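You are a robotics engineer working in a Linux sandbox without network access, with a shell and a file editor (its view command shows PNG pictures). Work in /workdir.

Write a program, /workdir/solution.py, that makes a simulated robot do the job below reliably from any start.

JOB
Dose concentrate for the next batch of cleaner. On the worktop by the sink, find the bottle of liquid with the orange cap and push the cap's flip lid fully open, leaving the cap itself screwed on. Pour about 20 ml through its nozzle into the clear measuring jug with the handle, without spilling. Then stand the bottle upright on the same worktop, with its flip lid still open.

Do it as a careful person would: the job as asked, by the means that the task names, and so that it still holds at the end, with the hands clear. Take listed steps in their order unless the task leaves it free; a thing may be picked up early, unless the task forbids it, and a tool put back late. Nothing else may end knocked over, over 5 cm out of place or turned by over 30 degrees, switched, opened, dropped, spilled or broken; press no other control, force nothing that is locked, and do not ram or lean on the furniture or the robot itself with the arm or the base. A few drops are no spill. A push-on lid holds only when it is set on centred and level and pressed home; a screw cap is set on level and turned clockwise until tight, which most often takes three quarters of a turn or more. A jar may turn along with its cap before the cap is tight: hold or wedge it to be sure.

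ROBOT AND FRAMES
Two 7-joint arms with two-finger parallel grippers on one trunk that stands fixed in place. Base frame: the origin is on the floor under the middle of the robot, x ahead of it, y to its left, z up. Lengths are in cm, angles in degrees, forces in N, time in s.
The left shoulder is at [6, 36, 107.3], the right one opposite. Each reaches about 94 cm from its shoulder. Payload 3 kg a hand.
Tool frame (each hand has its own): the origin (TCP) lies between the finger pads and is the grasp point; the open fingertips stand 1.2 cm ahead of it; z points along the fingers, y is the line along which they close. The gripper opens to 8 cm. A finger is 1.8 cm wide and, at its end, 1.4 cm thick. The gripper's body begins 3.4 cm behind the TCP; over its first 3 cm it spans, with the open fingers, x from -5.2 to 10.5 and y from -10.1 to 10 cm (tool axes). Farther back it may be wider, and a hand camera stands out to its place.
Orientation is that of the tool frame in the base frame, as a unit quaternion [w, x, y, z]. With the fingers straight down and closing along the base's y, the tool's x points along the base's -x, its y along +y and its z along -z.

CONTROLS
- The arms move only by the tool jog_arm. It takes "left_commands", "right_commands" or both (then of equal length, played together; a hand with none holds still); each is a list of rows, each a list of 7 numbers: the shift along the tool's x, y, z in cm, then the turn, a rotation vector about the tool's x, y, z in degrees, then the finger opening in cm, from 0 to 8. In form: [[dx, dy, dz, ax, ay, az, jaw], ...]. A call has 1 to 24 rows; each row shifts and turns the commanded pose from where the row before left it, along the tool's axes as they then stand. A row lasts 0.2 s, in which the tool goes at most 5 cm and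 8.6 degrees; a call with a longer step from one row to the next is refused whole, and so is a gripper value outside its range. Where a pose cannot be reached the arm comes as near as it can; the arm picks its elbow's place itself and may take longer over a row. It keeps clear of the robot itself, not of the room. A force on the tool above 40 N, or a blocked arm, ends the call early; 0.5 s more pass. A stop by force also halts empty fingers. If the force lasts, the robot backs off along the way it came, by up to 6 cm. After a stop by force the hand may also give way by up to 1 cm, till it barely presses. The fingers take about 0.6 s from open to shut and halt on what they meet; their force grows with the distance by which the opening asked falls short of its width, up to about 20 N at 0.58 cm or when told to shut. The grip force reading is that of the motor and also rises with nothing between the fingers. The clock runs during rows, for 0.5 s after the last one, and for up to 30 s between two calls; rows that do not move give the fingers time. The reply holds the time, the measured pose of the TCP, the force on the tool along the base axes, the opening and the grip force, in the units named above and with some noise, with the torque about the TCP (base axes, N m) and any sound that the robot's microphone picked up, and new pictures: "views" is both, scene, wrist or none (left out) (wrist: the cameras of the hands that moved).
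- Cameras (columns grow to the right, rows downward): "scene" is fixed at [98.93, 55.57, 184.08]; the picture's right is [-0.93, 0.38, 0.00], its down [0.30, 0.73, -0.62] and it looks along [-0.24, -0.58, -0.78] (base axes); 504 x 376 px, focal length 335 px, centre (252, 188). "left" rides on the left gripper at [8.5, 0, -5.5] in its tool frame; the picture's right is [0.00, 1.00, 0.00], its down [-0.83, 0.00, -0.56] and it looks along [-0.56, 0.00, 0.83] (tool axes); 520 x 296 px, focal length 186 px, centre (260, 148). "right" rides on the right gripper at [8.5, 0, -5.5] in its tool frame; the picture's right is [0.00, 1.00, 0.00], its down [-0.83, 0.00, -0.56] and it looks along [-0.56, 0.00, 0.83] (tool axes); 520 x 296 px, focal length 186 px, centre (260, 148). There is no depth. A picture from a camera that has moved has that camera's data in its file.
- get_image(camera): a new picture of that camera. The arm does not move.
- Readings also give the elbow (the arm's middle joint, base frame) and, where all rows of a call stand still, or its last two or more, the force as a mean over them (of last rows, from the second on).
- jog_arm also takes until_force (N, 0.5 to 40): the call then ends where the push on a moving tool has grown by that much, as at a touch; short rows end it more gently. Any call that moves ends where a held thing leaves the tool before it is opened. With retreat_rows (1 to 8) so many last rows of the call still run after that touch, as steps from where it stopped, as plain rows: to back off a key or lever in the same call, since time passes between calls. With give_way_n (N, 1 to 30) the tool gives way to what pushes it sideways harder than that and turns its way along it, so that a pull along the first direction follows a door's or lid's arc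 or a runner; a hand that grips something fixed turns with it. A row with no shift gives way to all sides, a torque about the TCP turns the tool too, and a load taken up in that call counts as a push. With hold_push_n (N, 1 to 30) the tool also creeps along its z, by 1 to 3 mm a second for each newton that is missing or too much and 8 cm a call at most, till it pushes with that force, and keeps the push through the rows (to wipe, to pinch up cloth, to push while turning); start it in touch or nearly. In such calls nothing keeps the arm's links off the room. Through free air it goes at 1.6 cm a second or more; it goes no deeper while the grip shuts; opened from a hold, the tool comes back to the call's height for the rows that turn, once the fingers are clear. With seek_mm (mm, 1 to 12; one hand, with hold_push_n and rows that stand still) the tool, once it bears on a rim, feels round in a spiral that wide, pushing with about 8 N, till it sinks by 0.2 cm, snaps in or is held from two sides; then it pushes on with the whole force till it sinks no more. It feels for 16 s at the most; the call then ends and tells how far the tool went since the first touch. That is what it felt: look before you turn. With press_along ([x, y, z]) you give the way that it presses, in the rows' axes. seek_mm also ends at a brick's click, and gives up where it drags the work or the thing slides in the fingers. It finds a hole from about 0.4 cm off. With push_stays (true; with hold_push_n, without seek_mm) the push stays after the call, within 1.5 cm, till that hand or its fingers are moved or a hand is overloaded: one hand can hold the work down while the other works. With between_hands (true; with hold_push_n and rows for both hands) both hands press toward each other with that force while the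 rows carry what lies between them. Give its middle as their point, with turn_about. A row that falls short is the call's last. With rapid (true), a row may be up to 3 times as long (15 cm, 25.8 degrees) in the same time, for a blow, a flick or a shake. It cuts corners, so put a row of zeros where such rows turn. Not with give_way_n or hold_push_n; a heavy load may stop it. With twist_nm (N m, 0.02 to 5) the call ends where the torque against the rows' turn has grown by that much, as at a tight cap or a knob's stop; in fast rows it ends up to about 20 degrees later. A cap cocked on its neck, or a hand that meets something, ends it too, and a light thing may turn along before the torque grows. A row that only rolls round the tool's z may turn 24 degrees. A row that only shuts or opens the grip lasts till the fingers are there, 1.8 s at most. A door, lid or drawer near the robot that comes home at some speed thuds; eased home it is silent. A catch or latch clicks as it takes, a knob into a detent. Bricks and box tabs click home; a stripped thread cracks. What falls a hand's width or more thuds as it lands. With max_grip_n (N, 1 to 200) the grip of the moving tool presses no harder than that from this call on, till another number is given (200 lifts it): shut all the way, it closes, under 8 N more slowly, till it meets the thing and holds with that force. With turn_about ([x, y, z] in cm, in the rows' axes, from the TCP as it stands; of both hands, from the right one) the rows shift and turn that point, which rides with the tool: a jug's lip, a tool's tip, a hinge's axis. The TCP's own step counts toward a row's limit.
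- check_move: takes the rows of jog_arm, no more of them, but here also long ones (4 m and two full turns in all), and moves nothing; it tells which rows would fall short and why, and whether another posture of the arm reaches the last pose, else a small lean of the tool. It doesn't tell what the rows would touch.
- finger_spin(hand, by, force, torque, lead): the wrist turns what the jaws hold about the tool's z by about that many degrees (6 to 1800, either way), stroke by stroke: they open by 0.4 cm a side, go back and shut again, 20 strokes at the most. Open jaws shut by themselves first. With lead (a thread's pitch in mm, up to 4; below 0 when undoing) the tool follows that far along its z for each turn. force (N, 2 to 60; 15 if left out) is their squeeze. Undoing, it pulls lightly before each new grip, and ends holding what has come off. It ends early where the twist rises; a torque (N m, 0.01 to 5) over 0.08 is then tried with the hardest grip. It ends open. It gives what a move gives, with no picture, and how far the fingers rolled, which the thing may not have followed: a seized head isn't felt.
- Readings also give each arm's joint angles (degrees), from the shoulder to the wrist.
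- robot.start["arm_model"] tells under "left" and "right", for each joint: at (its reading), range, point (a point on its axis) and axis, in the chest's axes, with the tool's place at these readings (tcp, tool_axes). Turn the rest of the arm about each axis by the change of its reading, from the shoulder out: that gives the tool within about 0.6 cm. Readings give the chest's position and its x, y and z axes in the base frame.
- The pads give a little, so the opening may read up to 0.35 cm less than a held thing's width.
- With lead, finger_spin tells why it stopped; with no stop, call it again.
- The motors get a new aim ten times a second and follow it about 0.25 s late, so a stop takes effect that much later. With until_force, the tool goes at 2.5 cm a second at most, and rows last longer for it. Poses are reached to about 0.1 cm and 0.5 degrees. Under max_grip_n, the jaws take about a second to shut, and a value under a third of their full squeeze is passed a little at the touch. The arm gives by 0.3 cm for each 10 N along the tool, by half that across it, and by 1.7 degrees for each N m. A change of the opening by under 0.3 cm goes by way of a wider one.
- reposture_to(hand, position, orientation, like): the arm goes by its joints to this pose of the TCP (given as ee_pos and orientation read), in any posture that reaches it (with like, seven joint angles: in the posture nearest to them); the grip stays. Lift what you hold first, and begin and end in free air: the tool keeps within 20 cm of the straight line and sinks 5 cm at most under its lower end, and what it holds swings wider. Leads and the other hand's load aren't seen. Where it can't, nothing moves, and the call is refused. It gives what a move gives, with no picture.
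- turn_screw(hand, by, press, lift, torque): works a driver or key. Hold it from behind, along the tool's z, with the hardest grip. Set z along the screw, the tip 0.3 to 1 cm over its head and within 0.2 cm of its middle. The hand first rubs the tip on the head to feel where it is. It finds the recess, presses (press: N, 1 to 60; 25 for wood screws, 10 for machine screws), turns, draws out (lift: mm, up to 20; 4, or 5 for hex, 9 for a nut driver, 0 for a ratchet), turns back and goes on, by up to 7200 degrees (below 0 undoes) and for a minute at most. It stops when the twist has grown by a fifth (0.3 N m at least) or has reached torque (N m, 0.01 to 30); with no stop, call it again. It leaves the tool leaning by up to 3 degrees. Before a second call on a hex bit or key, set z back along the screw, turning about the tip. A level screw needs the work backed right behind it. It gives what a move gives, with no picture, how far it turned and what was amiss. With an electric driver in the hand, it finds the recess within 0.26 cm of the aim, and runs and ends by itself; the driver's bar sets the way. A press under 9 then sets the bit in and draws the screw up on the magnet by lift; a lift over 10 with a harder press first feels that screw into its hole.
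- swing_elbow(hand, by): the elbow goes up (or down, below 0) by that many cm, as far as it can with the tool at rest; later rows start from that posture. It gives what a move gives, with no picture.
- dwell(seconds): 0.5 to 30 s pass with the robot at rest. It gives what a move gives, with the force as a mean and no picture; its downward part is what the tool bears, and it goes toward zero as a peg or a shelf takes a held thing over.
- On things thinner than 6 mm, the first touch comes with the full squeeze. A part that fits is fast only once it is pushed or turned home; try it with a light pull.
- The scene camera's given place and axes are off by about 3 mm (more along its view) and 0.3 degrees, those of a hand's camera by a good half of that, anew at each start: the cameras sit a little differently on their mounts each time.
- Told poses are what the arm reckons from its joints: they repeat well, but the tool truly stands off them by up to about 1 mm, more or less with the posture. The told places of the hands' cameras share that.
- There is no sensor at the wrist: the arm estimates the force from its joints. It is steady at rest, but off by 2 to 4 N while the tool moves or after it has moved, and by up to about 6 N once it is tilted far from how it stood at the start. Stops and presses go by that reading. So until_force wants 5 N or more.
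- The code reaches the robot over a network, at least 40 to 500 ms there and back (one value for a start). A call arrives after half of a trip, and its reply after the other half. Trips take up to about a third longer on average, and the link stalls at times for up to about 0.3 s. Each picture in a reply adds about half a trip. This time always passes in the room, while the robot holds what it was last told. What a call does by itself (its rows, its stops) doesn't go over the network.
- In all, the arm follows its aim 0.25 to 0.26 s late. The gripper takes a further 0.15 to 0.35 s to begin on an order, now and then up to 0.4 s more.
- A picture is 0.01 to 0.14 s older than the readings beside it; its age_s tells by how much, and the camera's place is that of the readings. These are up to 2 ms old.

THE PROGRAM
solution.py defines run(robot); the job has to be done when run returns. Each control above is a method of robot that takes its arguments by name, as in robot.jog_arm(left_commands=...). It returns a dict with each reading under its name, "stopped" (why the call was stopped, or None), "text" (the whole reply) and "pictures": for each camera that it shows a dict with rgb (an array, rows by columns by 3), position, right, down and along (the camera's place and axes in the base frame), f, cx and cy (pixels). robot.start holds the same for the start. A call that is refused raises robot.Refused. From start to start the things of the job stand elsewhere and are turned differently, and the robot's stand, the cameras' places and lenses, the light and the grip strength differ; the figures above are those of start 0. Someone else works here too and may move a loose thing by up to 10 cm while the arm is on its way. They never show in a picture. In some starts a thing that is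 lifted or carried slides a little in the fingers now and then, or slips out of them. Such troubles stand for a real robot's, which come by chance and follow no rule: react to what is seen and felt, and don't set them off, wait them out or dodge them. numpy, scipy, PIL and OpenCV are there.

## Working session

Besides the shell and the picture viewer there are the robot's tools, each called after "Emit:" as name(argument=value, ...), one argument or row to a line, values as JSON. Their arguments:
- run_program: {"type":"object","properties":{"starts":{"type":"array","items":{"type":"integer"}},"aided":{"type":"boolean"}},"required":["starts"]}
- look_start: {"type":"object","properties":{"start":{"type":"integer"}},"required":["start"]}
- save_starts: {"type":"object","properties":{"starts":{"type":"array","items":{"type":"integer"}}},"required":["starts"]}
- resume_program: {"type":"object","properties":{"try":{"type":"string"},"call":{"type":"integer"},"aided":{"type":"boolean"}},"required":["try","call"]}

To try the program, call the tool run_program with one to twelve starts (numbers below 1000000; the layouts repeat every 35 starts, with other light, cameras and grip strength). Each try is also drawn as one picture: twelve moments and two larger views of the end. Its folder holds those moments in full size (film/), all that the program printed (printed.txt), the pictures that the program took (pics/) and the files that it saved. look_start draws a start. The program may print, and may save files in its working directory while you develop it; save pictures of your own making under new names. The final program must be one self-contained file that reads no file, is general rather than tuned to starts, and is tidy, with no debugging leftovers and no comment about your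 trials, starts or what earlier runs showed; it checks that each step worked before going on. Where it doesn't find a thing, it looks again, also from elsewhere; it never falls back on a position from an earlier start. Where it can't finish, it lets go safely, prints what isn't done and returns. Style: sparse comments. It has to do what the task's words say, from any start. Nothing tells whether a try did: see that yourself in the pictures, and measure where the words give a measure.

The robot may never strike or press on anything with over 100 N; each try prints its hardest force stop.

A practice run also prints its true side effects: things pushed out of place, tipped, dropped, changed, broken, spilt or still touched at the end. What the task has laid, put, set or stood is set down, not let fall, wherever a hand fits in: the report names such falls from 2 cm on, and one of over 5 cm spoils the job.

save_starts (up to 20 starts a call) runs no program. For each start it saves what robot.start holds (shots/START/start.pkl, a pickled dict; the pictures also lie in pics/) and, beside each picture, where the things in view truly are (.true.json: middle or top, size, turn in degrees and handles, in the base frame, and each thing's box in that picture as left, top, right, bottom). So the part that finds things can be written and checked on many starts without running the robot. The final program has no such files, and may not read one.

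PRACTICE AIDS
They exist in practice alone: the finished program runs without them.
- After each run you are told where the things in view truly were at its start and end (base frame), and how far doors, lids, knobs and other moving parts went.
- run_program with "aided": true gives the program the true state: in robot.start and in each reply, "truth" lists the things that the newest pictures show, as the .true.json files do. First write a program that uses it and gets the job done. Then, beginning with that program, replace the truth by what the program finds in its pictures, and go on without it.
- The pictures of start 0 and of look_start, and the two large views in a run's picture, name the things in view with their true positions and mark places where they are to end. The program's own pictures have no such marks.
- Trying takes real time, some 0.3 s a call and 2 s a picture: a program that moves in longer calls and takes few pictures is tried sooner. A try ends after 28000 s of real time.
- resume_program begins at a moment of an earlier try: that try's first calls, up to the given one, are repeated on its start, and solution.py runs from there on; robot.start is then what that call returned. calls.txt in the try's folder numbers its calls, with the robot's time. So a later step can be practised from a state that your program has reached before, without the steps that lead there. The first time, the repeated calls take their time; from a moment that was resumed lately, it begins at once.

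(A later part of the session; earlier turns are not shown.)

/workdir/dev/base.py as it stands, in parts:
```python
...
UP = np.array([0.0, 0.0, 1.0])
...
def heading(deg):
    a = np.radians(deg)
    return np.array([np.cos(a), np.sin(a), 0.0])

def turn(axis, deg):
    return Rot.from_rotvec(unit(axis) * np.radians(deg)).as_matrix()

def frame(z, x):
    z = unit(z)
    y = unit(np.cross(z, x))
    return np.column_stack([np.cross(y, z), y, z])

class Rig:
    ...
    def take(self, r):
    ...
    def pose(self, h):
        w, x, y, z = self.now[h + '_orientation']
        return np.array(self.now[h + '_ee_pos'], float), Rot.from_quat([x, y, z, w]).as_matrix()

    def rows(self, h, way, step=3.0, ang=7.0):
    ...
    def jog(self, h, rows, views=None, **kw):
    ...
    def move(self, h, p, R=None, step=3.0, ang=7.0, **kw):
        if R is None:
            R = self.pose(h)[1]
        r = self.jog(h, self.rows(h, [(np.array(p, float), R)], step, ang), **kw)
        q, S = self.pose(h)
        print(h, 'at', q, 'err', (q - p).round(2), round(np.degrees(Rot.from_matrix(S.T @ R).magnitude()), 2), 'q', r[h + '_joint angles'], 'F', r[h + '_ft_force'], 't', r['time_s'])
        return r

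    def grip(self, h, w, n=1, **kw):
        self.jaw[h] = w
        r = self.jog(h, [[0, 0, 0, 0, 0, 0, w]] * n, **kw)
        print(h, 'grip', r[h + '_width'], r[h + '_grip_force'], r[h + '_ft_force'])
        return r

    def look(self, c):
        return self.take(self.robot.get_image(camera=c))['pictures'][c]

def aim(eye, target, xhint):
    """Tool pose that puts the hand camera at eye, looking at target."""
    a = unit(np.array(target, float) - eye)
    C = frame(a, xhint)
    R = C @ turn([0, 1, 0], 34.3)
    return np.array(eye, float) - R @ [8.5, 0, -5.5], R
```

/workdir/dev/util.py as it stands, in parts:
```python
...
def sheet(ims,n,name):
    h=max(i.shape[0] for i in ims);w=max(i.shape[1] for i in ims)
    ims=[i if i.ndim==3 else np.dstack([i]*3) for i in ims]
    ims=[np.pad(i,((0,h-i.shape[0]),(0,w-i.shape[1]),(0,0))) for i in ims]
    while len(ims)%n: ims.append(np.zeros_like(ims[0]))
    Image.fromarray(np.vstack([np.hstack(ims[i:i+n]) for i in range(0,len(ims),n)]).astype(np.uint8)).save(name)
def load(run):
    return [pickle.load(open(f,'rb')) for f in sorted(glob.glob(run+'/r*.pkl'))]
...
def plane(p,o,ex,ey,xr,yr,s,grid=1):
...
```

View /workdir/pics/m.png

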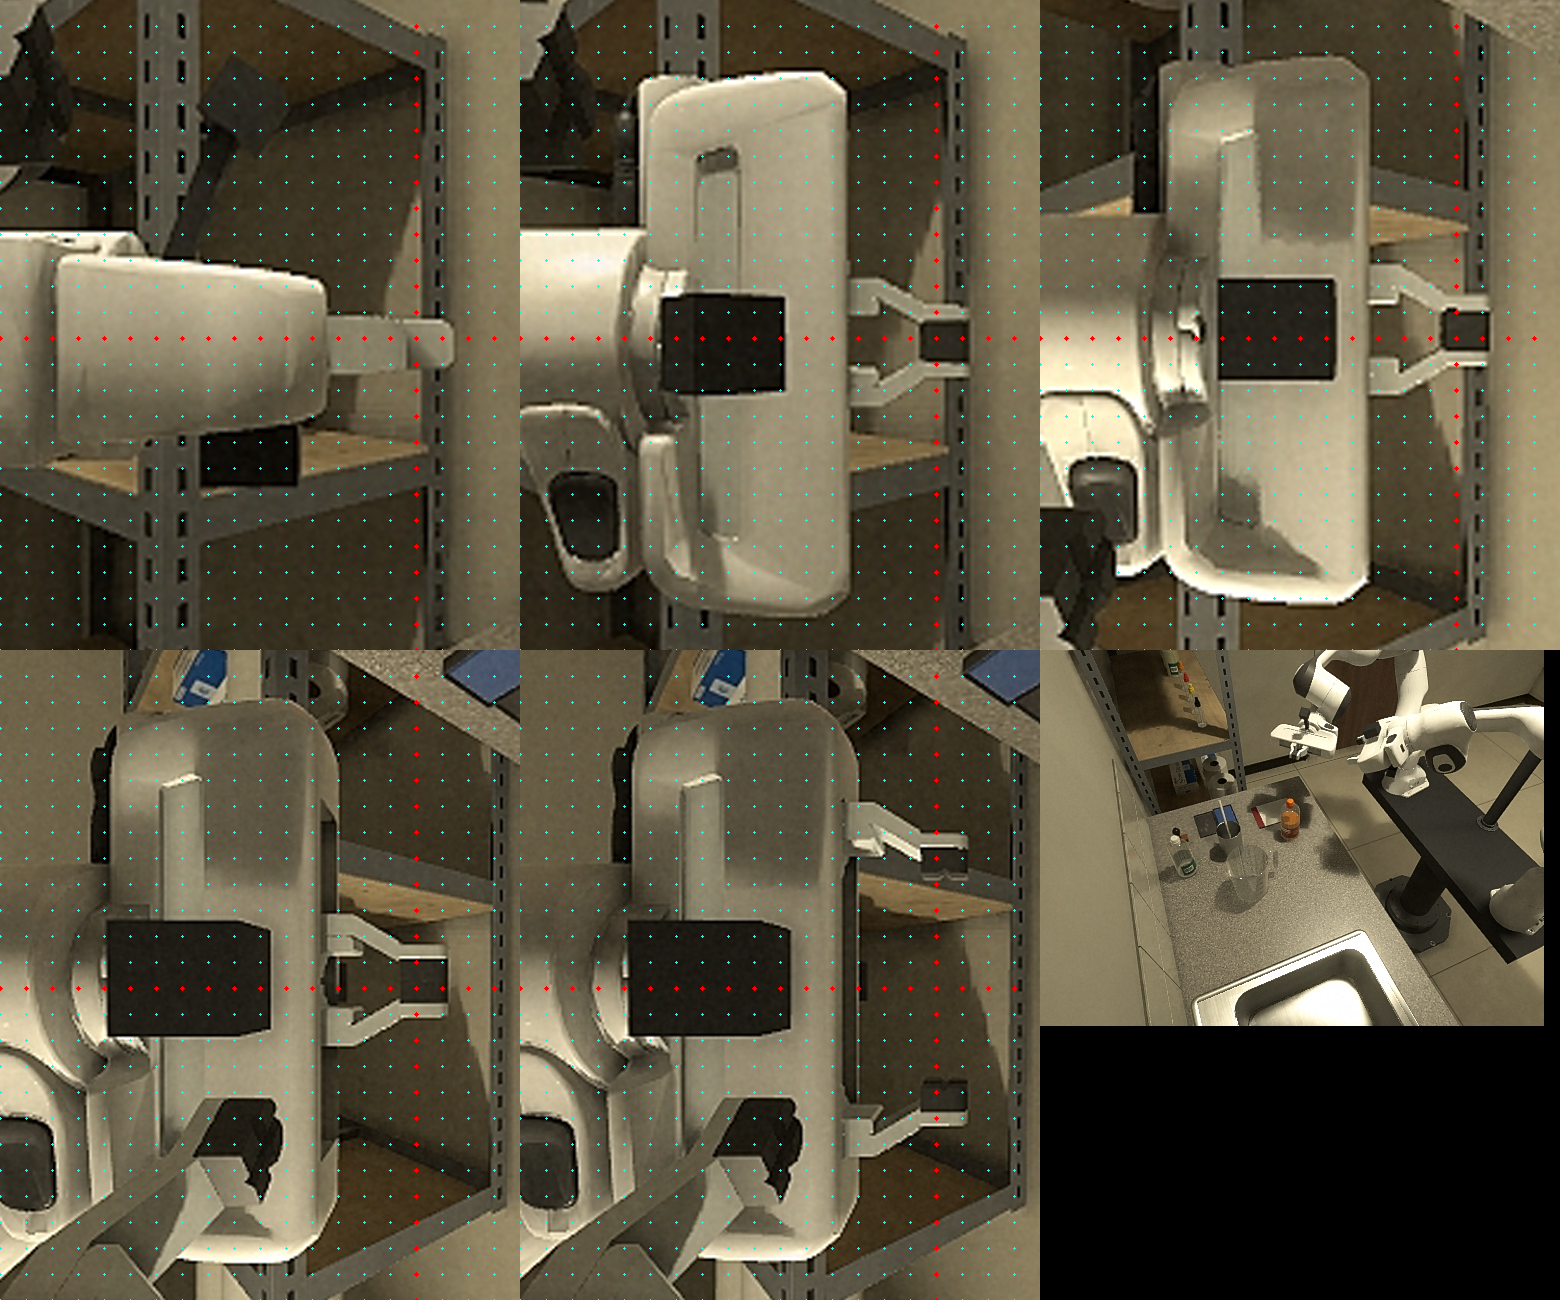

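```bash
cd /workdir; cat >> dev/base.py <<'E'

LID = 'flip lid of the concentrate bottle'
def wrap(a):
    return (a + 180) % 360 - 180
def quat(R):
    return Rot.from_matrix(R).as_quat()[[3, 0, 1, 2]].tolist()
def pitched(az, down, cam_up=True):
    z = heading(az) * np.cos(np.radians(down)) - UP * np.sin(np.radians(down))
    x = heading(az) * np.sin(np.radians(down)) + UP * np.cos(np.radians(down))
    return frame(z, x if cam_up else -x)
E
cat > dev/e3.py <<'E'

def run(robot):
    g = Rig(robot)
    lid = g.truth[LID]
    c = np.array(lid['centre'])
    a = 40
    R = frame(heading(a), UP)
    b = np.array([c[0], c[1], 100.5])
    p = b - 9 * heading(a) + 16 * UP
    r = g.take(robot.reposture_to(hand='right', position=p.tolist(), orientation=quat(R), like=[-50, 40, 70, 120, 125, 30, 0]))
    g.move('right', b - 9 * heading(a), R, views='both')
    g.move('right', b - 0.3 * heading(a), R, step=1.5, views='wrist')
    def arc(a0, a1):
        return g.jog('right', g.rows('right', [(b - 0.3 * heading(t), frame(heading(t), UP)) for t in np.linspace(a0, a1, 10)[1:]]), views='wrist')
    for k in range(3):
        g.grip('right', 0)
        r = arc(a, a + 36)
        print(r['right_joint angles'], r['right_elbow'], r['right_ft_force'], r['right_wrist_torque'], g.truth['concentrate bottle'])
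        g.grip('right', 8)
        arc(a + 36, a)
    a = 45
    g.move('right', b - 0.3 * heading(a), frame(heading(a), UP))
    g.grip('right', 0, views='wrist')
    print(g.truth['concentrate bottle'], g.truth[LID])
    S = pitched(a - 90, 45, False)
    g.move('left', c + 8 * heading(a + 90) + 6 * UP, S, views='both')
E
cat dev/base.py dev/e3.py > solution.py
```

```text
(no output)
```

Emit:
run_program(
  starts=[0],
  aided=true,
)

```text
start 0: the program ran to its end; ended at 37 s after 18 calls; force stops 0; side effects: concentrate bottle is still touched; picture: runs/004_start0/film.png
truly, at the start (base frame, cm): flip lid of the concentrate bottle middle [70.1, -14.5, 107.3], turned to -0.0 degrees (shut 0.0, open 150.0); concentrate bottle middle [70.1, -14.5, 98.8], turned 118.0 degrees; measuring jug middle [88.2, 0.6, 98.2], turned -166.0 degrees; right sink unit worktop top [85.8, -9.2, 91.0], turned -90.0 degrees; orange cap middle [70.1, -14.5, 106.3], turned 118.0 degrees; black spray head middle [86.6, -63.0, 117.3], turned -90.0 degrees; black-topped spray bottle middle [86.6, -63.0, 114.4], turned -90.0 degrees; batch pad middle [72.0, -26.0, 91.4], turned -90.0 degrees
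truly, at the end (base frame, cm): flip lid of the concentrate bottle middle [70.4, -14.1, 107.3], turned to -0.0 degrees (shut 0.0, open 150.0); concentrate bottle middle [70.4, -14.1, 98.8], turned -136.0 degrees; measuring jug middle [88.2, 0.6, 98.2], turned -166.0 degrees; right sink unit worktop top [85.8, -9.2, 91.0], turned -90.0 degrees; orange cap middle [70.4, -14.1, 106.3], turned -136.0 degrees; batch pad middle [72.0, -26.0, 91.4], turned -90.0 degrees; stirring paddle middle [91.0, -17.3, 100.1], turned 0.0 degrees; steel pot middle [91.0, -15.3, 96.5], turned 0.0 degrees; ink pad middle [93.0, -30.0, 91.8], turned -90.0 degrees; empty stock bottle middle [107.0, -13.3, 98.8], turned -70.0 degrees; white cap middle [107.0, -13.3, 106.3], turned -70.0 degrees; flip lid of the empty stock bottle middle [107.0, -13.3, 107.3], turned to -0.0 degrees (shut 0.0, open 150.0); rubber stamp middle [107.0, -26.0, 94.4], turned 0.0 degrees
truly, parts that move: flip lid of the concentrate bottle turns from 0 (shut) to 150 (open) degrees: -0 at the start, -0 to -0 on the way, -0 at the end; top right sink unit drawer slides from 0 (shut) to 475 (open) mm: 0 at the start, 0 to 0 on the way, 0 at the end; second right sink unit drawer slides from 0 (shut) to 475 (open) mm: 0 at the start, 0 to 0 on the way, 0 at the end; flip lid of the empty stock bottle turns from 0 (shut) to 150 (open) degrees: -0 at the start, -0 to -0 on the way, -0 at the end
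right at [ 63.27 -20.3  100.44] err [ 0.06 -0.01 -0.06] 0.13 q [-70.2, 42.4, 78.1, 135.1, 135.3, 39.2, -10.1] F [-3.1, 4.7, -0.4] t 5.8
right at [ 69.8  -14.64 100.53] err [-0.07  0.05  0.03] 0.31 q [-52.0, 46.9, 69.7, 119.8, 139.8, 34.9, -12.5] F [-3.9, 4.0, -2.1] t 7.8
right grip 6.24 20.1 [-4.3, 4.9, -2.6]
[-50.3, 52.7, 65.2, 111.0, 70.5, 44.9, 41.6] [29.19, -52.2, 123.7] [-1.0, 5.2, 3.8] [0.24, 0.08, -0.23] {'name': 'concentrate bottle', 'centre': [70.1, -14.4, 98.8], 'size': [6.4, 6.4, 15.6], 'yaw': 154.0, 'tilt': 0, 'foot_top_z': [91.0, 106.6]}
right grip 8.0 0.1 [-2.2, 5.1, -0.5]
right grip 6.32 19.4 [-5.8, 4.3, 0.3]
[-52.5, 56.4, 68.7, 111.6, 66.9, 41.2, 42.3] [29.11, -53.49, 122.32] [-4.8, 4.5, 5.4] [0.02, 0.07, -0.63] {'name': 'concentrate bottle', 'centre': [70.1, -14.5, 98.8], 'size': [6.4, 6.4, 15.6], 'yaw': -170.0, 'tilt': 0, 'foot_top_z': [91.0, 106.6]}
right grip 8.0 0.0 [-3.7, 5.2, 0.9]
right grip 6.36 20.2 [-3.9, 4.9, -0.3]
[-54.3, 60.9, 71.9, 111.9, 61.1, 37.8, 44.9] [29.21, -54.91, 120.41] [-3.0, 5.8, -0.2] [0.19, 0.13, -0.55] {'name': 'concentrate bottle', 'centre': [70.2, -14.1, 98.9], 'size': [6.4, 6.4, 15.6], 'yaw': -135.0, 'tilt': 1, 'foot_top_z': [91.1, 106.8]}
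right grip 7.96 0.0 [-3.1, 6.4, -1.5]
right at [ 69.9  -14.69 100.64] err [0.01 0.02 0.14] 0.08 q [-57.8, 70.5, 81.3, 114.2, 131.9, 17.4, -25.8] F [-1.8, 6.1, 0.8] t 32.4
right grip 6.36 19.9 [-2.4, 6.2, 0.4]
{'name': 'concentrate bottle', 'centre': [70.4, -14.1, 98.8], 'size': [6.4, 6.4, 15.6], 'yaw': -136.0, 'tilt': 0, 'foot_top_z': [91.0, 106.6]} {'name': 'flip lid of the concentrate bottle', 'centre': [70.3, -14.1, 107.3], 'handles': [[69.4, -13.2, 107.0]], 'moves': 'turns', 'axis': [0.71, 0.7, 0.0], 'pivot': [71.3, -15.0, 106.8], 'now': -0.0, 'shut_open': [0.0, 150.0]}
left at [ 64.45  -8.88 113.32] err [ 0.01 -0.04  0.02] 0.11 q [20.8, 15.7, 18.0, 107.7, 6.2, 12.8, -14.3] F [2.5, -2.4, 0.3] t 37.0
```

```bash
cd /workdir/dev; python3 -c "
from util import *
rs=load('../runs/004_start0')[1:]
sheet([p['rgb'] for r in rs for p in r['pictures'].values()],4,'../pics/m.png')
"
```

```text
(no output)
```

View /workdir/pics/m.png

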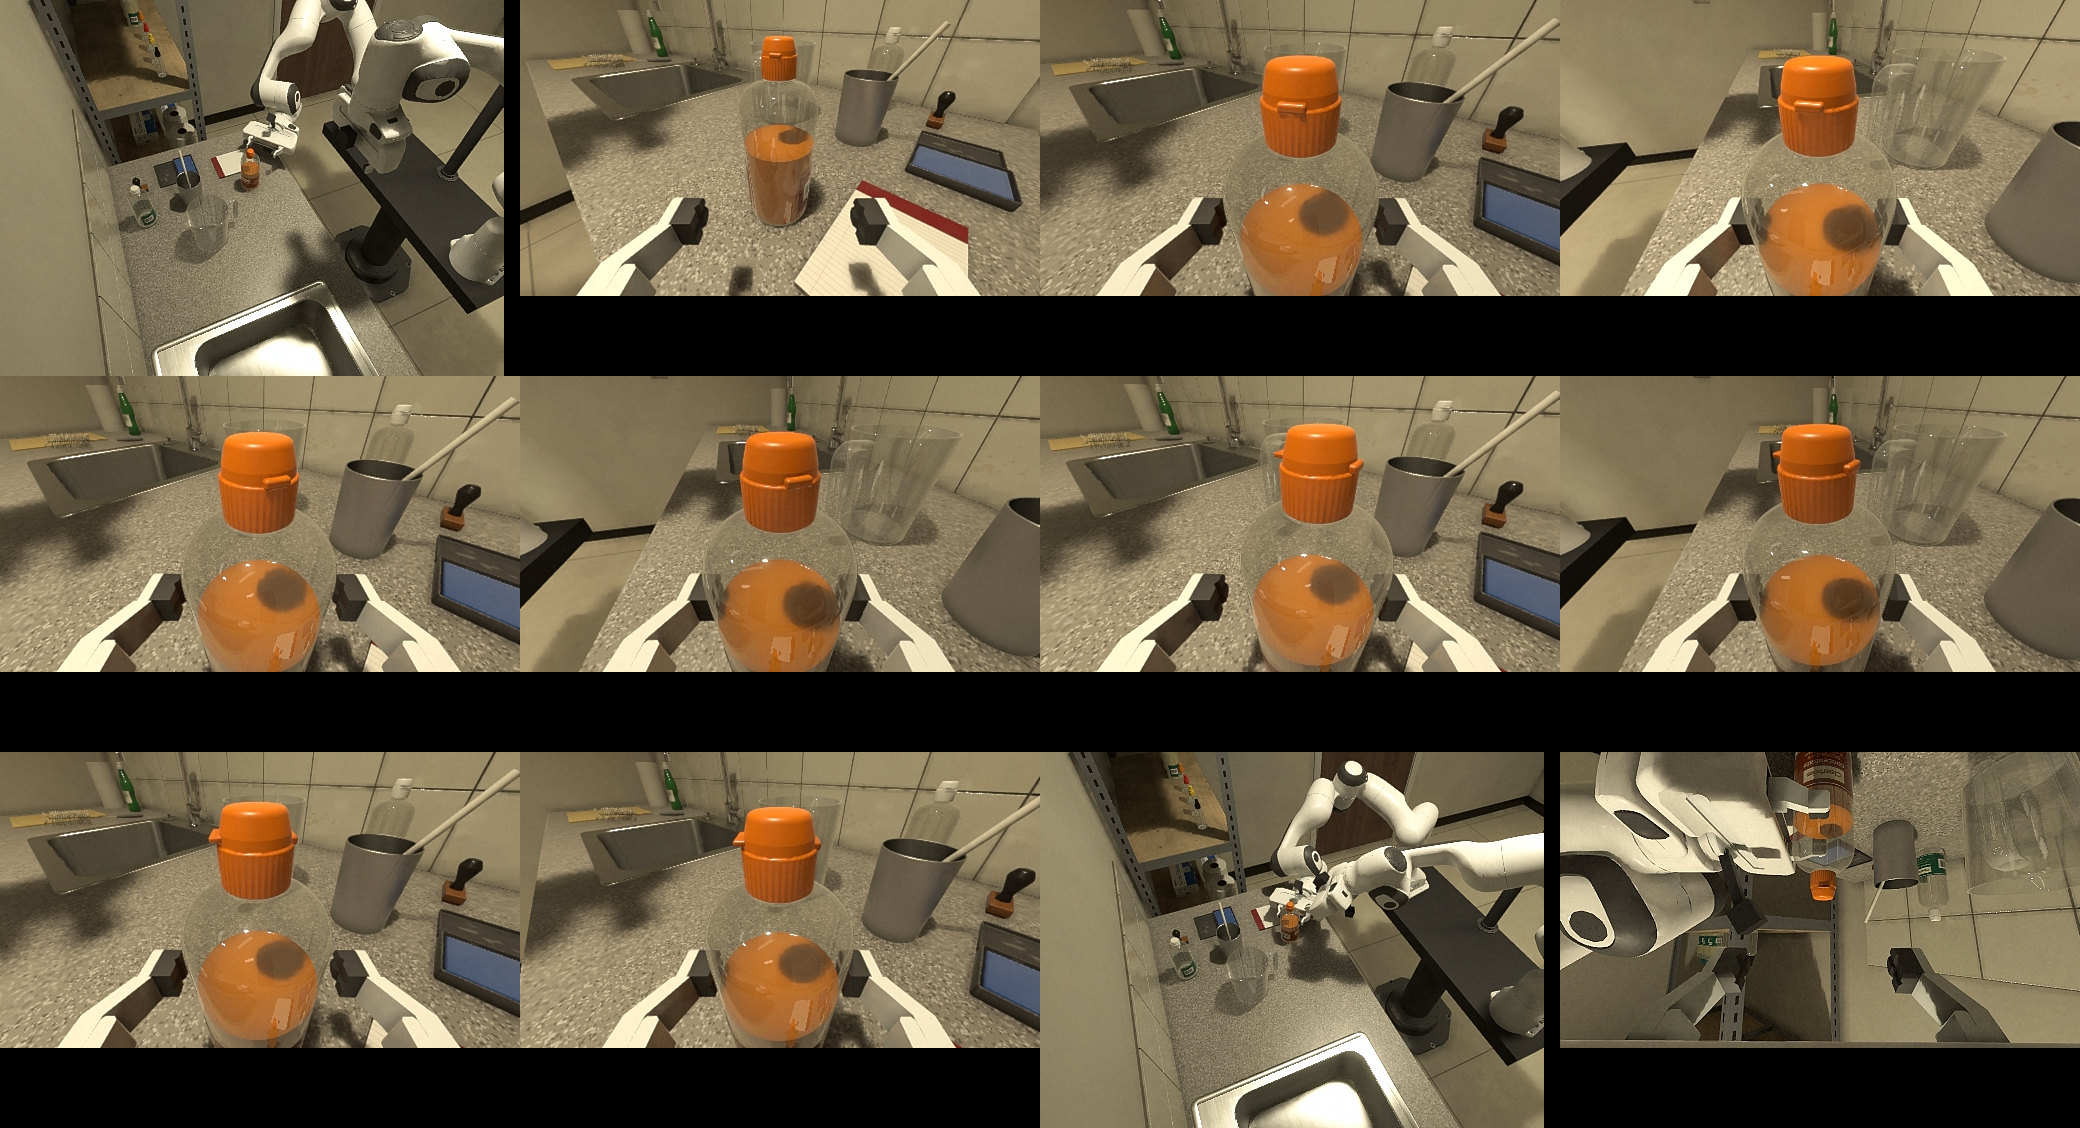

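```bash
cd /workdir/dev; python3 -c "
from util import *
from base import *
rs=load('../runs/004_start0')[1:]
r=rs[-2]
p,R=pose(r,'right')
a=plane(r['pictures']['right'],[70.35,-14.1,106.8],R[:,1],UP,(-2.5,2.5),(-2.5,2),160,0.25)
r=rs[0]
b=plane(r['pictures']['right'],[70.1,-14.5,91],heading(-50),UP,(-5,5),(-2,18),36,1)
r=rs[-1]
c=plane(r['pictures']['left'],[70.35,-14.1,91],heading(45),UP,(-5,5),(-2,18),36,1)
Image.fromarray(np.hstack([a,b,c])).save('../pics/z.png')
"
```

```text
(no output)
```

View /workdir/pics/z.png

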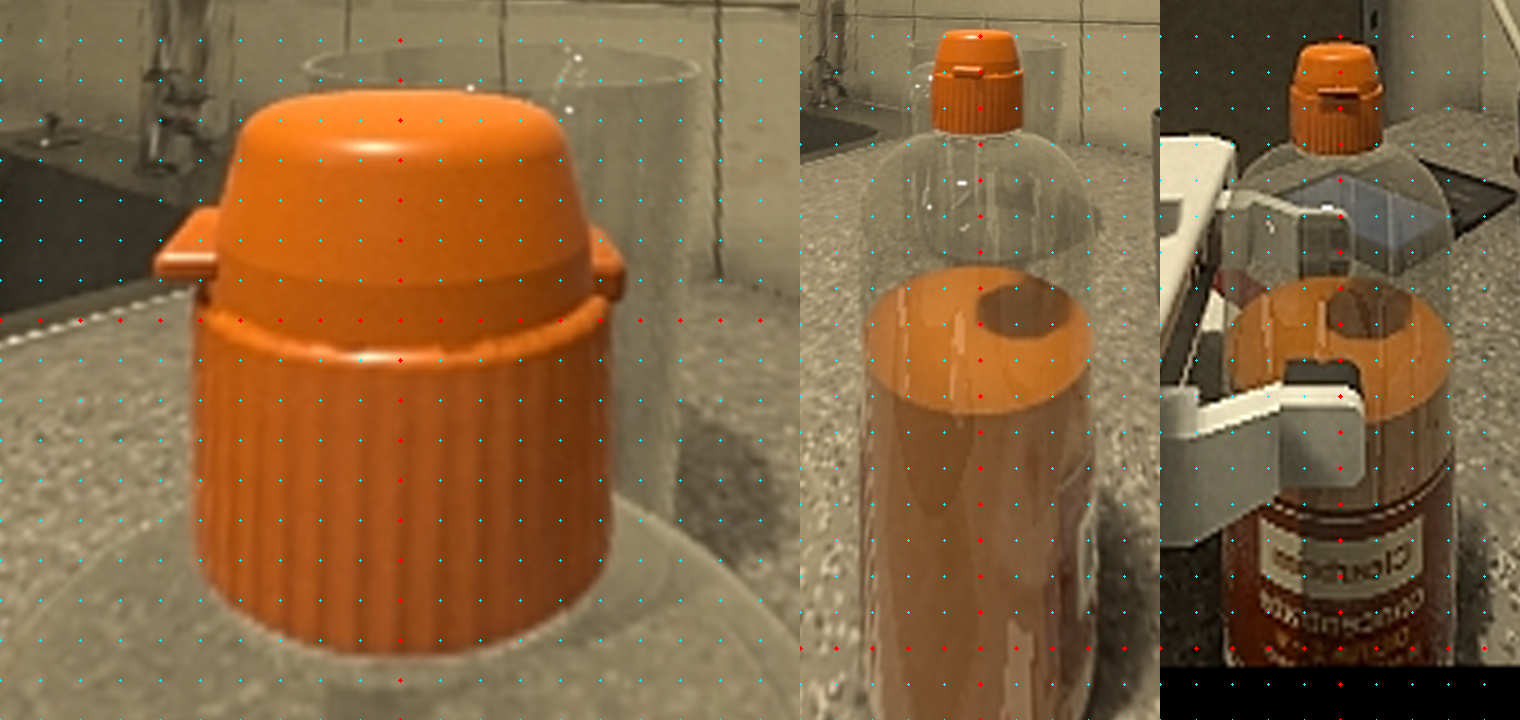

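```bash
cd /workdir; cat > dev/e4.py <<'E'

def run(robot):
    g = Rig(robot)
    g.look('right')
    lid = g.truth[LID]
    c = np.array([70.35, -14.1, 106.8])
    a = 45
    t = heading(a + 90)
    S = pitched(a - 90, 60, False)
    tip = np.array([-0.9, 0, 1.2])
    def to(s, h, **kw):
        r = g.move('left', c + s * t + h * UP - S @ tip, S, **kw)
        p, R = g.pose('left')
        d = p + R @ tip - c
        g.look('right')
        print('   tip', round(d @ t, 2), round(d[2], 2), 'lid', g.truth[LID]['now'], g.truth[LID]['pivot'], 'tilt', g.truth['concentrate bottle']['tilt'], 'FR', r['right_ft_force'], [l for l in r['text'].split('\n') if 'sound' in l or 'hear' in l])
        return d @ t
    g.grip('left', 0)
    to(2.5, -0.5)
    s = to(0.9, -0.5, step=0.1, until_force=5)
    s = to(s + 0.1, -0.5)
    for h in (-0.2, 0.1, 0.4, 0.7):
        to(s, h, step=0.2)
    for ang in (35, 55, 75, 95, 115, 135):
        to(-1.25 + 2.2 * np.cos(np.radians(ang)), 2.2 * np.sin(np.radians(ang)) , step=0.3)
E
cat dev/base.py dev/e4.py > solution.py
```

```text
(no output)
```

Emit:
resume_program(
  try="004_start0",
  call=18,
  aided=true,
)

```text
start 0: the program ran to its end; ended at 58 s after 28 calls; force stops 0; side effects: concentrate bottle is still touched; picture: runs/005_start0/film.png
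truly, at the start (base frame, cm): flip lid of the concentrate bottle middle [70.1, -14.5, 107.3], turned to -0.0 degrees (shut 0.0, open 150.0); concentrate bottle middle [70.1, -14.5, 98.8], turned 118.0 degrees; measuring jug middle [88.2, 0.6, 98.2], turned -166.0 degrees; right sink unit worktop top [85.8, -9.2, 91.0], turned -90.0 degrees; orange cap middle [70.1, -14.5, 106.3], turned 118.0 degrees; black spray head middle [86.6, -63.0, 117.3], turned -90.0 degrees; black-topped spray bottle middle [86.6, -63.0, 114.4], turned -90.0 degrees; batch pad middle [72.0, -26.0, 91.4], turned -90.0 degrees
truly, at the end (base frame, cm): flip lid of the concentrate bottle middle [72.1, -15.9, 107.4], turned to 133.9 degrees (shut 0.0, open 150.0); concentrate bottle middle [70.4, -14.1, 98.8], turned -136.0 degrees; measuring jug middle [88.2, 0.6, 98.2], turned -166.0 degrees; right sink unit worktop top [85.8, -9.2, 91.0], turned -90.0 degrees; orange cap middle [70.4, -14.1, 106.3], turned -136.0 degrees; batch pad middle [72.0, -26.0, 91.4], turned -90.0 degrees; stirring paddle middle [91.0, -17.3, 100.1], turned 0.0 degrees; steel pot middle [91.0, -15.3, 96.5], turned 0.0 degrees; ink pad middle [93.0, -30.0, 91.8], turned -90.0 degrees; flip lid of the empty stock bottle middle [107.0, -13.3, 107.3], turned to -0.0 degrees (shut 0.0, open 150.0); white cap middle [107.0, -13.3, 106.3], turned -70.0 degrees; empty stock bottle middle [107.0, -13.3, 98.8], turned -70.0 degrees; rubber stamp middle [107.0, -26.0, 94.4], turned 0.0 degrees
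truly, parts that move: flip lid of the concentrate bottle turns from 0 (shut) to 150 (open) degrees: -0 at the start, -0 to 133.9 on the way, 133.9 at the end; top right sink unit drawer slides from 0 (shut) to 475 (open) mm: 0 at the start, 0 to 0 on the way, 0 at the end; second right sink unit drawer slides from 0 (shut) to 475 (open) mm: 0 at the start, 0 to 0 on the way, 0 at the end; flip lid of the empty stock bottle turns from 0 (shut) to 150 (open) degrees: -0 at the start, -0 to -0 on the way, -0 at the end
t at [ 68.71 -12.46 106.88] err [-0.03  0.03 -0.01] 0.13 q [27.8, 31.4, 11.7, 85.5, -3.2, 34.0, -6.7] F [-3.4, 2.2, 0.7] t 43.9
   tip 0.94 -0.51 lid -0.0 [71.4, -15.2, 106.8] tilt 1 FR [1.7, 3.5, 0.1] []
left at [ 68.66 -12.41 106.87] err [ 0.02 -0.02 -0.02] 0.37 q [27.4, 31.3, 12.1, 85.8, -2.6, 33.8, -7.1] F [-1.3, 1.2, 0.6] t 44.9
   tip 1.01 -0.52 lid -0.0 [71.4, -15.2, 106.8] tilt 0 FR [0.6, 4.3, -0.8] []
left at [ 68.63 -12.37 107.16] err [-0.03  0.04 -0.03] 0.33 q [27.8, 31.0, 11.7, 85.9, -3.3, 33.9, -6.7] F [-1.6, 1.2, 0.3] t 46.0
   tip 1.06 -0.23 lid -0.0 [71.3, -15.1, 106.8] tilt 0 FR [-0.3, 4.5, -0.9] []
left at [ 68.69 -12.39 107.42] err [ 0.03  0.02 -0.07] 0.38 q [27.8, 31.1, 11.7, 85.2, -3.1, 34.8, -6.4] F [-2.9, 3.0, -0.9] t 47.2
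   tip 1.01 0.02 lid 1.0 [71.4, -15.2, 106.8] tilt 1 FR [1.4, 2.3, 0.2] []
left at [ 68.66 -12.41 107.85] err [-0.    0.    0.06] 0.23 q [27.8, 30.8, 11.7, 85.0, -3.1, 35.1, -6.3] F [-2.6, 2.5, -0.1] t 48.3
   tip 1.01 0.46 lid 12.2 [71.4, -15.2, 106.8] tilt 0 FR [1.4, 2.4, 0.1] []
left at [ 68.68 -12.54 108.15] err [ 0.02 -0.13  0.06] 0.35 q [27.6, 30.9, 12.1, 84.5, -2.9, 35.5, -7.0] F [-0.3, -0.3, 0.2] t 49.5
   tip 0.91 0.76 lid 23.4 [71.2, -15.0, 106.8] tilt 0 FR [-2.5, 4.2, -0.1] []
left at [ 69.02 -12.67 108.69] err [0.04 0.06 0.04] 0.2 q [27.9, 31.3, 11.8, 83.0, -3.1, 36.5, -6.4] F [0.0, -0.7, 0.2] t 50.9
   tip 0.57 1.3 lid 36.5 [71.3, -15.0, 106.8] tilt 0 FR [-2.3, 5.5, 0.5] []
left at [ 69.4  -13.13 109.17] err [ 0.03 -0.01 -0.02] 0.2 q [28.3, 32.3, 11.7, 80.5, -3.3, 37.9, -6.2] F [1.8, -1.0, 0.6] t 52.2
   tip -0.02 1.78 lid 55.0 [71.3, -15.0, 106.8] tilt 0 FR [-2.6, 5.5, 0.1] []
left at [ 69.83 -13.59 109.6 ] err [-0.03  0.02  0.09] 0.33 q [28.4, 33.5, 11.8, 78.1, -3.4, 39.2, -6.7] F [0.7, -0.5, 1.3] t 53.6
   tip -0.65 2.21 lid 73.3 [71.3, -15.0, 106.8] tilt 0 FR [-3.6, 4.9, -0.4] []
left at [ 70.43 -14.2  109.52] err [ 0.04 -0.06 -0.06] 0.5 q [29.1, 35.1, 11.3, 75.7, -3.9, 39.5, -5.9] F [-0.3, -1.2, 2.0] t 55.1
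   tip -1.51 2.14 lid 95.1 [71.3, -15.0, 106.8] tilt 0 FR [-4.1, 5.3, -0.5] []
left at [ 70.89 -14.64 109.39] err [-0.03  0.03  0.01] 0.2 q [29.5, 37.0, 11.3, 72.6, -4.0, 41.2, -5.8] F [1.3, -1.2, 0.6] t 56.5
   tip -2.14 2.0 lid 114.0 [71.3, -15.0, 106.8] tilt 0 FR [-3.2, 4.7, -1.9] []
left at [ 71.31 -15.08 108.97] err [-0.05  0.03  0.03] 0.33 q [29.6, 38.6, 11.4, 70.5, -4.1, 41.7, -6.3] F [0.2, -2.4, 1.3] t 57.8
   tip -2.75 1.58 lid 133.9 [71.3, -15.0, 106.8] tilt 0 FR [-3.0, 5.5, -2.1] []
```

```bash
cd /workdir/dev; head -5 ../runs/005_start0/printed.txt; cat ../runs/005_start0/calls.txt | tail -4; python3 -c "
from util import *
rs=[r for r in load('../runs/005_start0') if 'right' in r['pictures']]
sheet([cv2.resize(r['pictures']['right']['rgb'][:160,160:360],None,fx=2,fy=2,interpolation=cv2.INTER_CUBIC) for r in rs],5,'../pics/m.png')
print(rs[5]['text'])
"
```

```text
left grip 0.0 15.3 [3.6, -2.8, 0.5]
left at [ 67.62 -11.35 106.86] err [ 0.01  0.01 -0.03] 0.28 q [27.0, 28.5, 12.0, 90.2, -2.6, 32.3, -7.0] F [0.2, -3.3, 1.6] t 39.9
   tip 2.5 -0.53 lid -0.0 [71.3, -15.0, 106.8] tilt 0 FR [-1.8, 7.4, -0.5] []
left at [ 68.71 -12.46 106.88] err [-0.03  0.03 -0.01] 0.13 q [27.8, 31.4, 11.7, 85.5, -3.2, 34.0, -6.7] F [-3.4, 2.2, 0.7] t 43.9
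   tip 0.94 -0.51 lid -0.0 [71.4, -15.2, 106.8] tilt 1 FR [1.7, 3.5, 0.1] []
43 56.5 s jog_arm
44 56.6 s get_image
45 57.8 s jog_arm
46 57.9 s get_image
taken
```

View /workdir/pics/m.png

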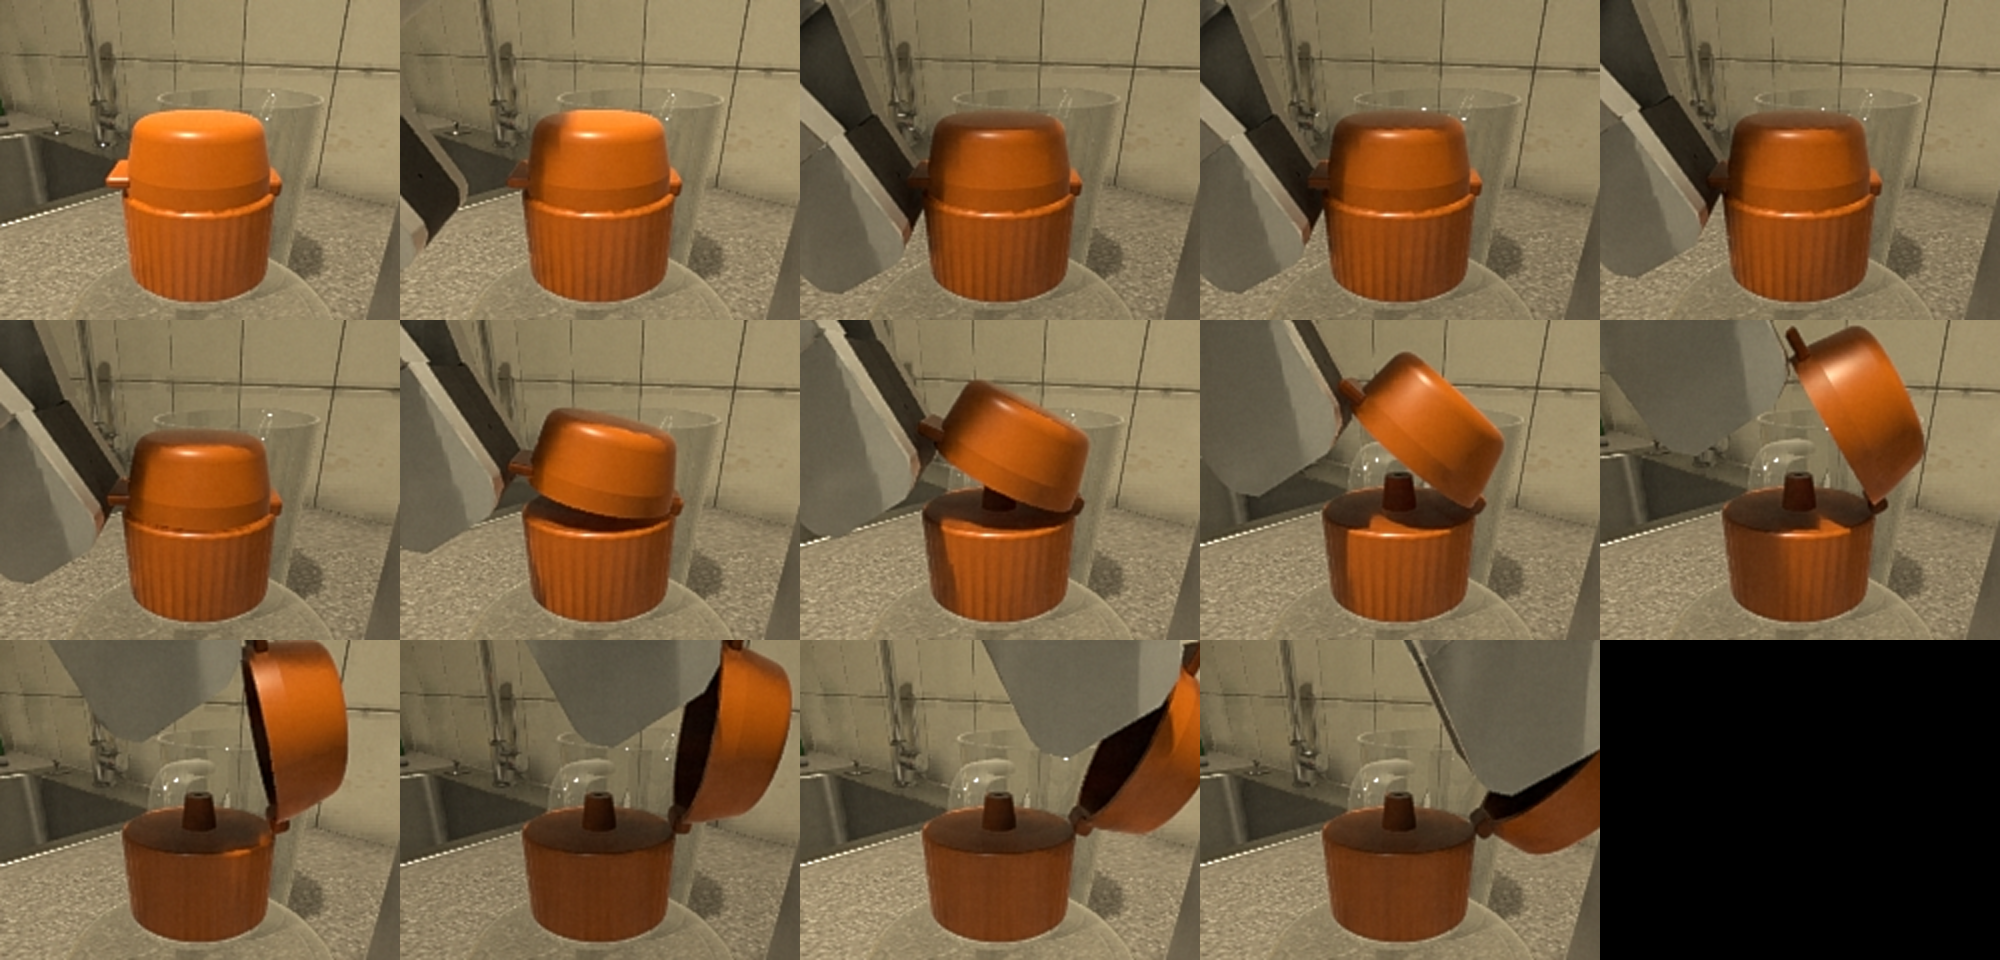

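```bash
cd /workdir; cat > dev/e5.py <<'E'

def run(robot):
    g = Rig(robot)
    g.look('right')
    c = np.array([70.35, -14.1, 106.8])
    a = 45
    t = heading(a + 90)
    S = pitched(a - 90, 60, False)
    tip = np.array([-0.9, 0, 1.2])
    def to(s, h, **kw):
        r = g.move('left', c + s * t + h * UP - S @ tip, S, **kw)
        p, R = g.pose('left')
        d = p + R @ tip - c
        g.look('right')
        print('   tip', round(d @ t, 2), round(d[2], 2), 'lid', g.truth[LID]['now'], g.truth[LID]['pivot'], 'tilt', g.truth['concentrate bottle']['tilt'], 'FR', r['right_ft_force'], [l for l in r['text'].split('\n') if 'sound' in l or 'hear' in l])
        return d @ t
    for ang in (148, 154, 160):
        to(-1.25 + 2.7 * np.cos(np.radians(ang)), 2.7 * np.sin(np.radians(ang)) , step=0.3)
    to(-1, 6)
    J = np.array([90.8, 1.2, 105.5])
    P, S = aim(J + [-20, 22, 10], J + [0, 0, -3], -UP)
    g.move('left', P + [-8, 8, 5], S)
    p, R = g.pose('right')
    g.move('right', p + 18 * UP, R, views='wrist')
    print(g.truth[LID])
    a = 20
    N = J - 3 * heading(24) + 8 * UP
    def pour(T, back=0, up=0, **kw):
        R = turn(heading(a), -T) @ frame(heading(a), UP)
        return g.move('right', N - back * heading(a + 90) + up * UP - R @ [6.8, 0, 0.7], R, **kw)
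    pour(30, 4, 10)
    pour(60, 0, 2)
    g.move('left', P, S, views='wrist')
    for T in (70, 80, 90, 100, 110, 120):
        r = pour(T, views='wrist')
        g.look('left')
        print(T, g.truth['concentrate bottle'], g.truth['measuring jug'], g.truth[LID]['now'])
    print(r['text'])
    pour(60, 0, 2)
    pour(0, 4, 12, views='both')
    g.look('left')
E
cat dev/base.py dev/e5.py > solution.py
```

```text
(no output)
```

Emit:
resume_program(
  try="005_start0",
  call=45,
  aided=true,
)

```text
start 0: the program ran to its end; ended at 88 s after 29 calls; force stops 0; side effects: concentrate bottle is still touched; picture: runs/006_start0/film.png
truly, at the start (base frame, cm): flip lid of the concentrate bottle middle [70.1, -14.5, 107.3], turned to -0.0 degrees (shut 0.0, open 150.0); concentrate bottle middle [70.1, -14.5, 98.8], turned 118.0 degrees; measuring jug middle [88.2, 0.6, 98.2], turned -166.0 degrees; right sink unit worktop top [85.8, -9.2, 91.0], turned -90.0 degrees; orange cap middle [70.1, -14.5, 106.3], turned 118.0 degrees; black spray head middle [86.6, -63.0, 117.3], turned -90.0 degrees; black-topped spray bottle middle [86.6, -63.0, 114.4], turned -90.0 degrees; batch pad middle [72.0, -26.0, 91.4], turned -90.0 degrees
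truly, at the end (base frame, cm): flip lid of the concentrate bottle middle [90.4, -6.2, 125.3], turned to 150.0 degrees (shut 0.0, open 150.0); concentrate bottle middle [89.5, -3.8, 117.0], turned -161.0 degrees; measuring jug middle [88.2, 0.6, 98.2], turned -166.0 degrees; right sink unit worktop top [85.8, -9.2, 91.0], turned -90.0 degrees; orange cap middle [89.5, -3.7, 124.5], turned -161.0 degrees; flip lid of the empty stock bottle middle [107.0, -13.3, 107.3], turned to -0.0 degrees (shut 0.0, open 150.0); stirring paddle middle [91.0, -17.3, 100.1], turned 0.0 degrees; white cap middle [107.0, -13.3, 106.3], turned -70.0 degrees; steel pot middle [91.0, -15.3, 96.5], turned 0.0 degrees; empty stock bottle middle [107.0, -13.3, 98.8], turned -70.0 degrees; ink pad middle [93.0, -30.0, 91.8], turned -90.0 degrees; rubber stamp middle [107.0, -26.0, 94.4], turned 0.0 degrees; batch pad middle [72.0, -26.0, 91.4], turned -90.0 degrees; tap spout middle [102.0, 53.0, 118.2], turned to 0.0 degrees (shut 0.0, open 60.0)
truly, parts that move: flip lid of the concentrate bottle turns from 0 (shut) to 150 (open) degrees: -0 at the start, -0 to 150 on the way, 150 at the end; top right sink unit drawer slides from 0 (shut) to 475 (open) mm: 0 at the start, 0 to 0 on the way, 0 at the end; flip lid of the empty stock bottle turns from 0 (shut) to 150 (open) degrees: -0 at the start, -0 to -0 on the way, -0 at the end; second right sink unit drawer slides from 0 (shut) to 475 (open) mm: 0 at the start, 0 to 0 on the way, 0 at the end; tap spout turns from 0 (shut) to 60 (open) degrees: 0 at the start, 0 to 0 on the way, 0 at the end
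': [91.0, 105.5], 'handles': [[80.4, -1.3, 99.0]]} 150.0
right at [ 89.85  -6.58 114.11] err [ 0.16 -0.03 -0.57] 8.99 q [56.3, 68.9, -69.6, 58.5, 163.2, 17.6, -13.9] F [-1.7, 4.8, -3.5] t 79.3
100 {'name': 'concentrate bottle', 'centre': [91.1, -7.8, 114.1], 'size': [6.4, 6.4, 15.6], 'yaw': -160.0, 'tilt': 91, 'foot_top_z': [110.7, 117.5]} {'name': 'measuring jug', 'centre': [88.2, 0.6, 98.2], 'size': [17.3, 12.0, 14.5], 'yaw': -166.0, 'tilt': 0, 'foot_top_z': [91.0, 105.5], 'handles': [[80.4, -1.3, 99.0]]} 150.0
right at [ 89.61  -6.23 115.83] err [0.02 0.03 0.  ] 0.26 q [57.7, 70.7, -74.1, 58.5, 163.3, 17.7, -28.4] F [-2.3, 4.1, -3.8] t 80.8
110 {'name': 'concentrate bottle', 'centre': [90.7, -7.3, 116.5], 'size': [6.4, 6.4, 15.6], 'yaw': -160.0, 'tilt': 110, 'foot_top_z': [110.7, 122.2]} {'name': 'measuring jug', 'centre': [88.2, 0.6, 98.2], 'size': [17.3, 12.0, 14.5], 'yaw': -166.0, 'tilt': 0, 'foot_top_z': [91.0, 105.5], 'handles': [[80.4, -1.3, 99.0]]} 150.0
right at [ 89.37  -5.83 116.94] err [-0.05 -0.04  0.04] 0.58 q [58.7, 73.1, -78.3, 58.1, 163.1, 17.2, -33.9] F [-2.0, 5.4, -4.2] t 82.2
120 {'name': 'concentrate bottle', 'centre': [90.5, -6.8, 117.8], 'size': [6.4, 6.4, 15.6], 'yaw': -160.0, 'tilt': 121, 'foot_top_z': [111.0, 124.6]} {'name': 'measuring jug', 'centre': [88.2, 0.6, 98.2], 'size': [17.3, 12.0, 14.5], 'yaw': -166.0, 'tilt': 0, 'foot_top_z': [91.0, 105.5], 'handles': [[80.4, -1.3, 99.0]]} 150.0
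time_s: 82.2
left_ee_pos: [77.61, 15.62, 115.33]
left_orientation: [0.253, 0.387, 0.879, -0.113]
left_ft_force: [-0.3, 0.1, 0.3]
left_wrist_torque: [-0.18, -0.21, -0.12]
left_width: 0.0
left_grip_force: 15.3
left_joint angles: [4.5, 19.9, 10.0, 89.3, 20.2, 45.7, -45.4]
left_elbow: [24.2, 33.09, 134.19]
right_ee_pos: [89.37, -5.83, 116.94]
right_orientation: [0.546, 0.241, 0.662, 0.454]
right_ft_force: [-2.0, 5.4, -4.2]
right_wrist_torque: [0.35, 0.05, -0.81]
right_width: 6.36
right_grip_force: 19.9
right_joint angles: [58.7, 73.1, -78.3, 58.1, 163.1, 17.2, -33.9]
right_elbow: [28.92, -13.89, 114.89]
right joints allow a turn about the tool's z of: [170.0, -200.0]
chest position: [0.01, -0.03, 107.3]
chest axes: [[1.0, 0.0, -0.0001], [0.0, 1.0, 0.0001], [0.0001, -0.0001, 1.0]]
right at [ 89.33  -5.7  115.95] err [-0.09  0.09  3.85] 46.92 q [59.2, 73.8, -78.5, 58.9, 163.5, 18.0, -20.4] F [-3.0, 4.3, -4.2] t 83.6
right at [ 88.79  -4.04 118.67] err [ 0.02 -0.02 -0.03] 0.12 q [43.5, 54.1, -38.9, 48.0, 163.7, 6.2, 46.8] F [-1.0, 5.0, -5.0] t 87.5
```

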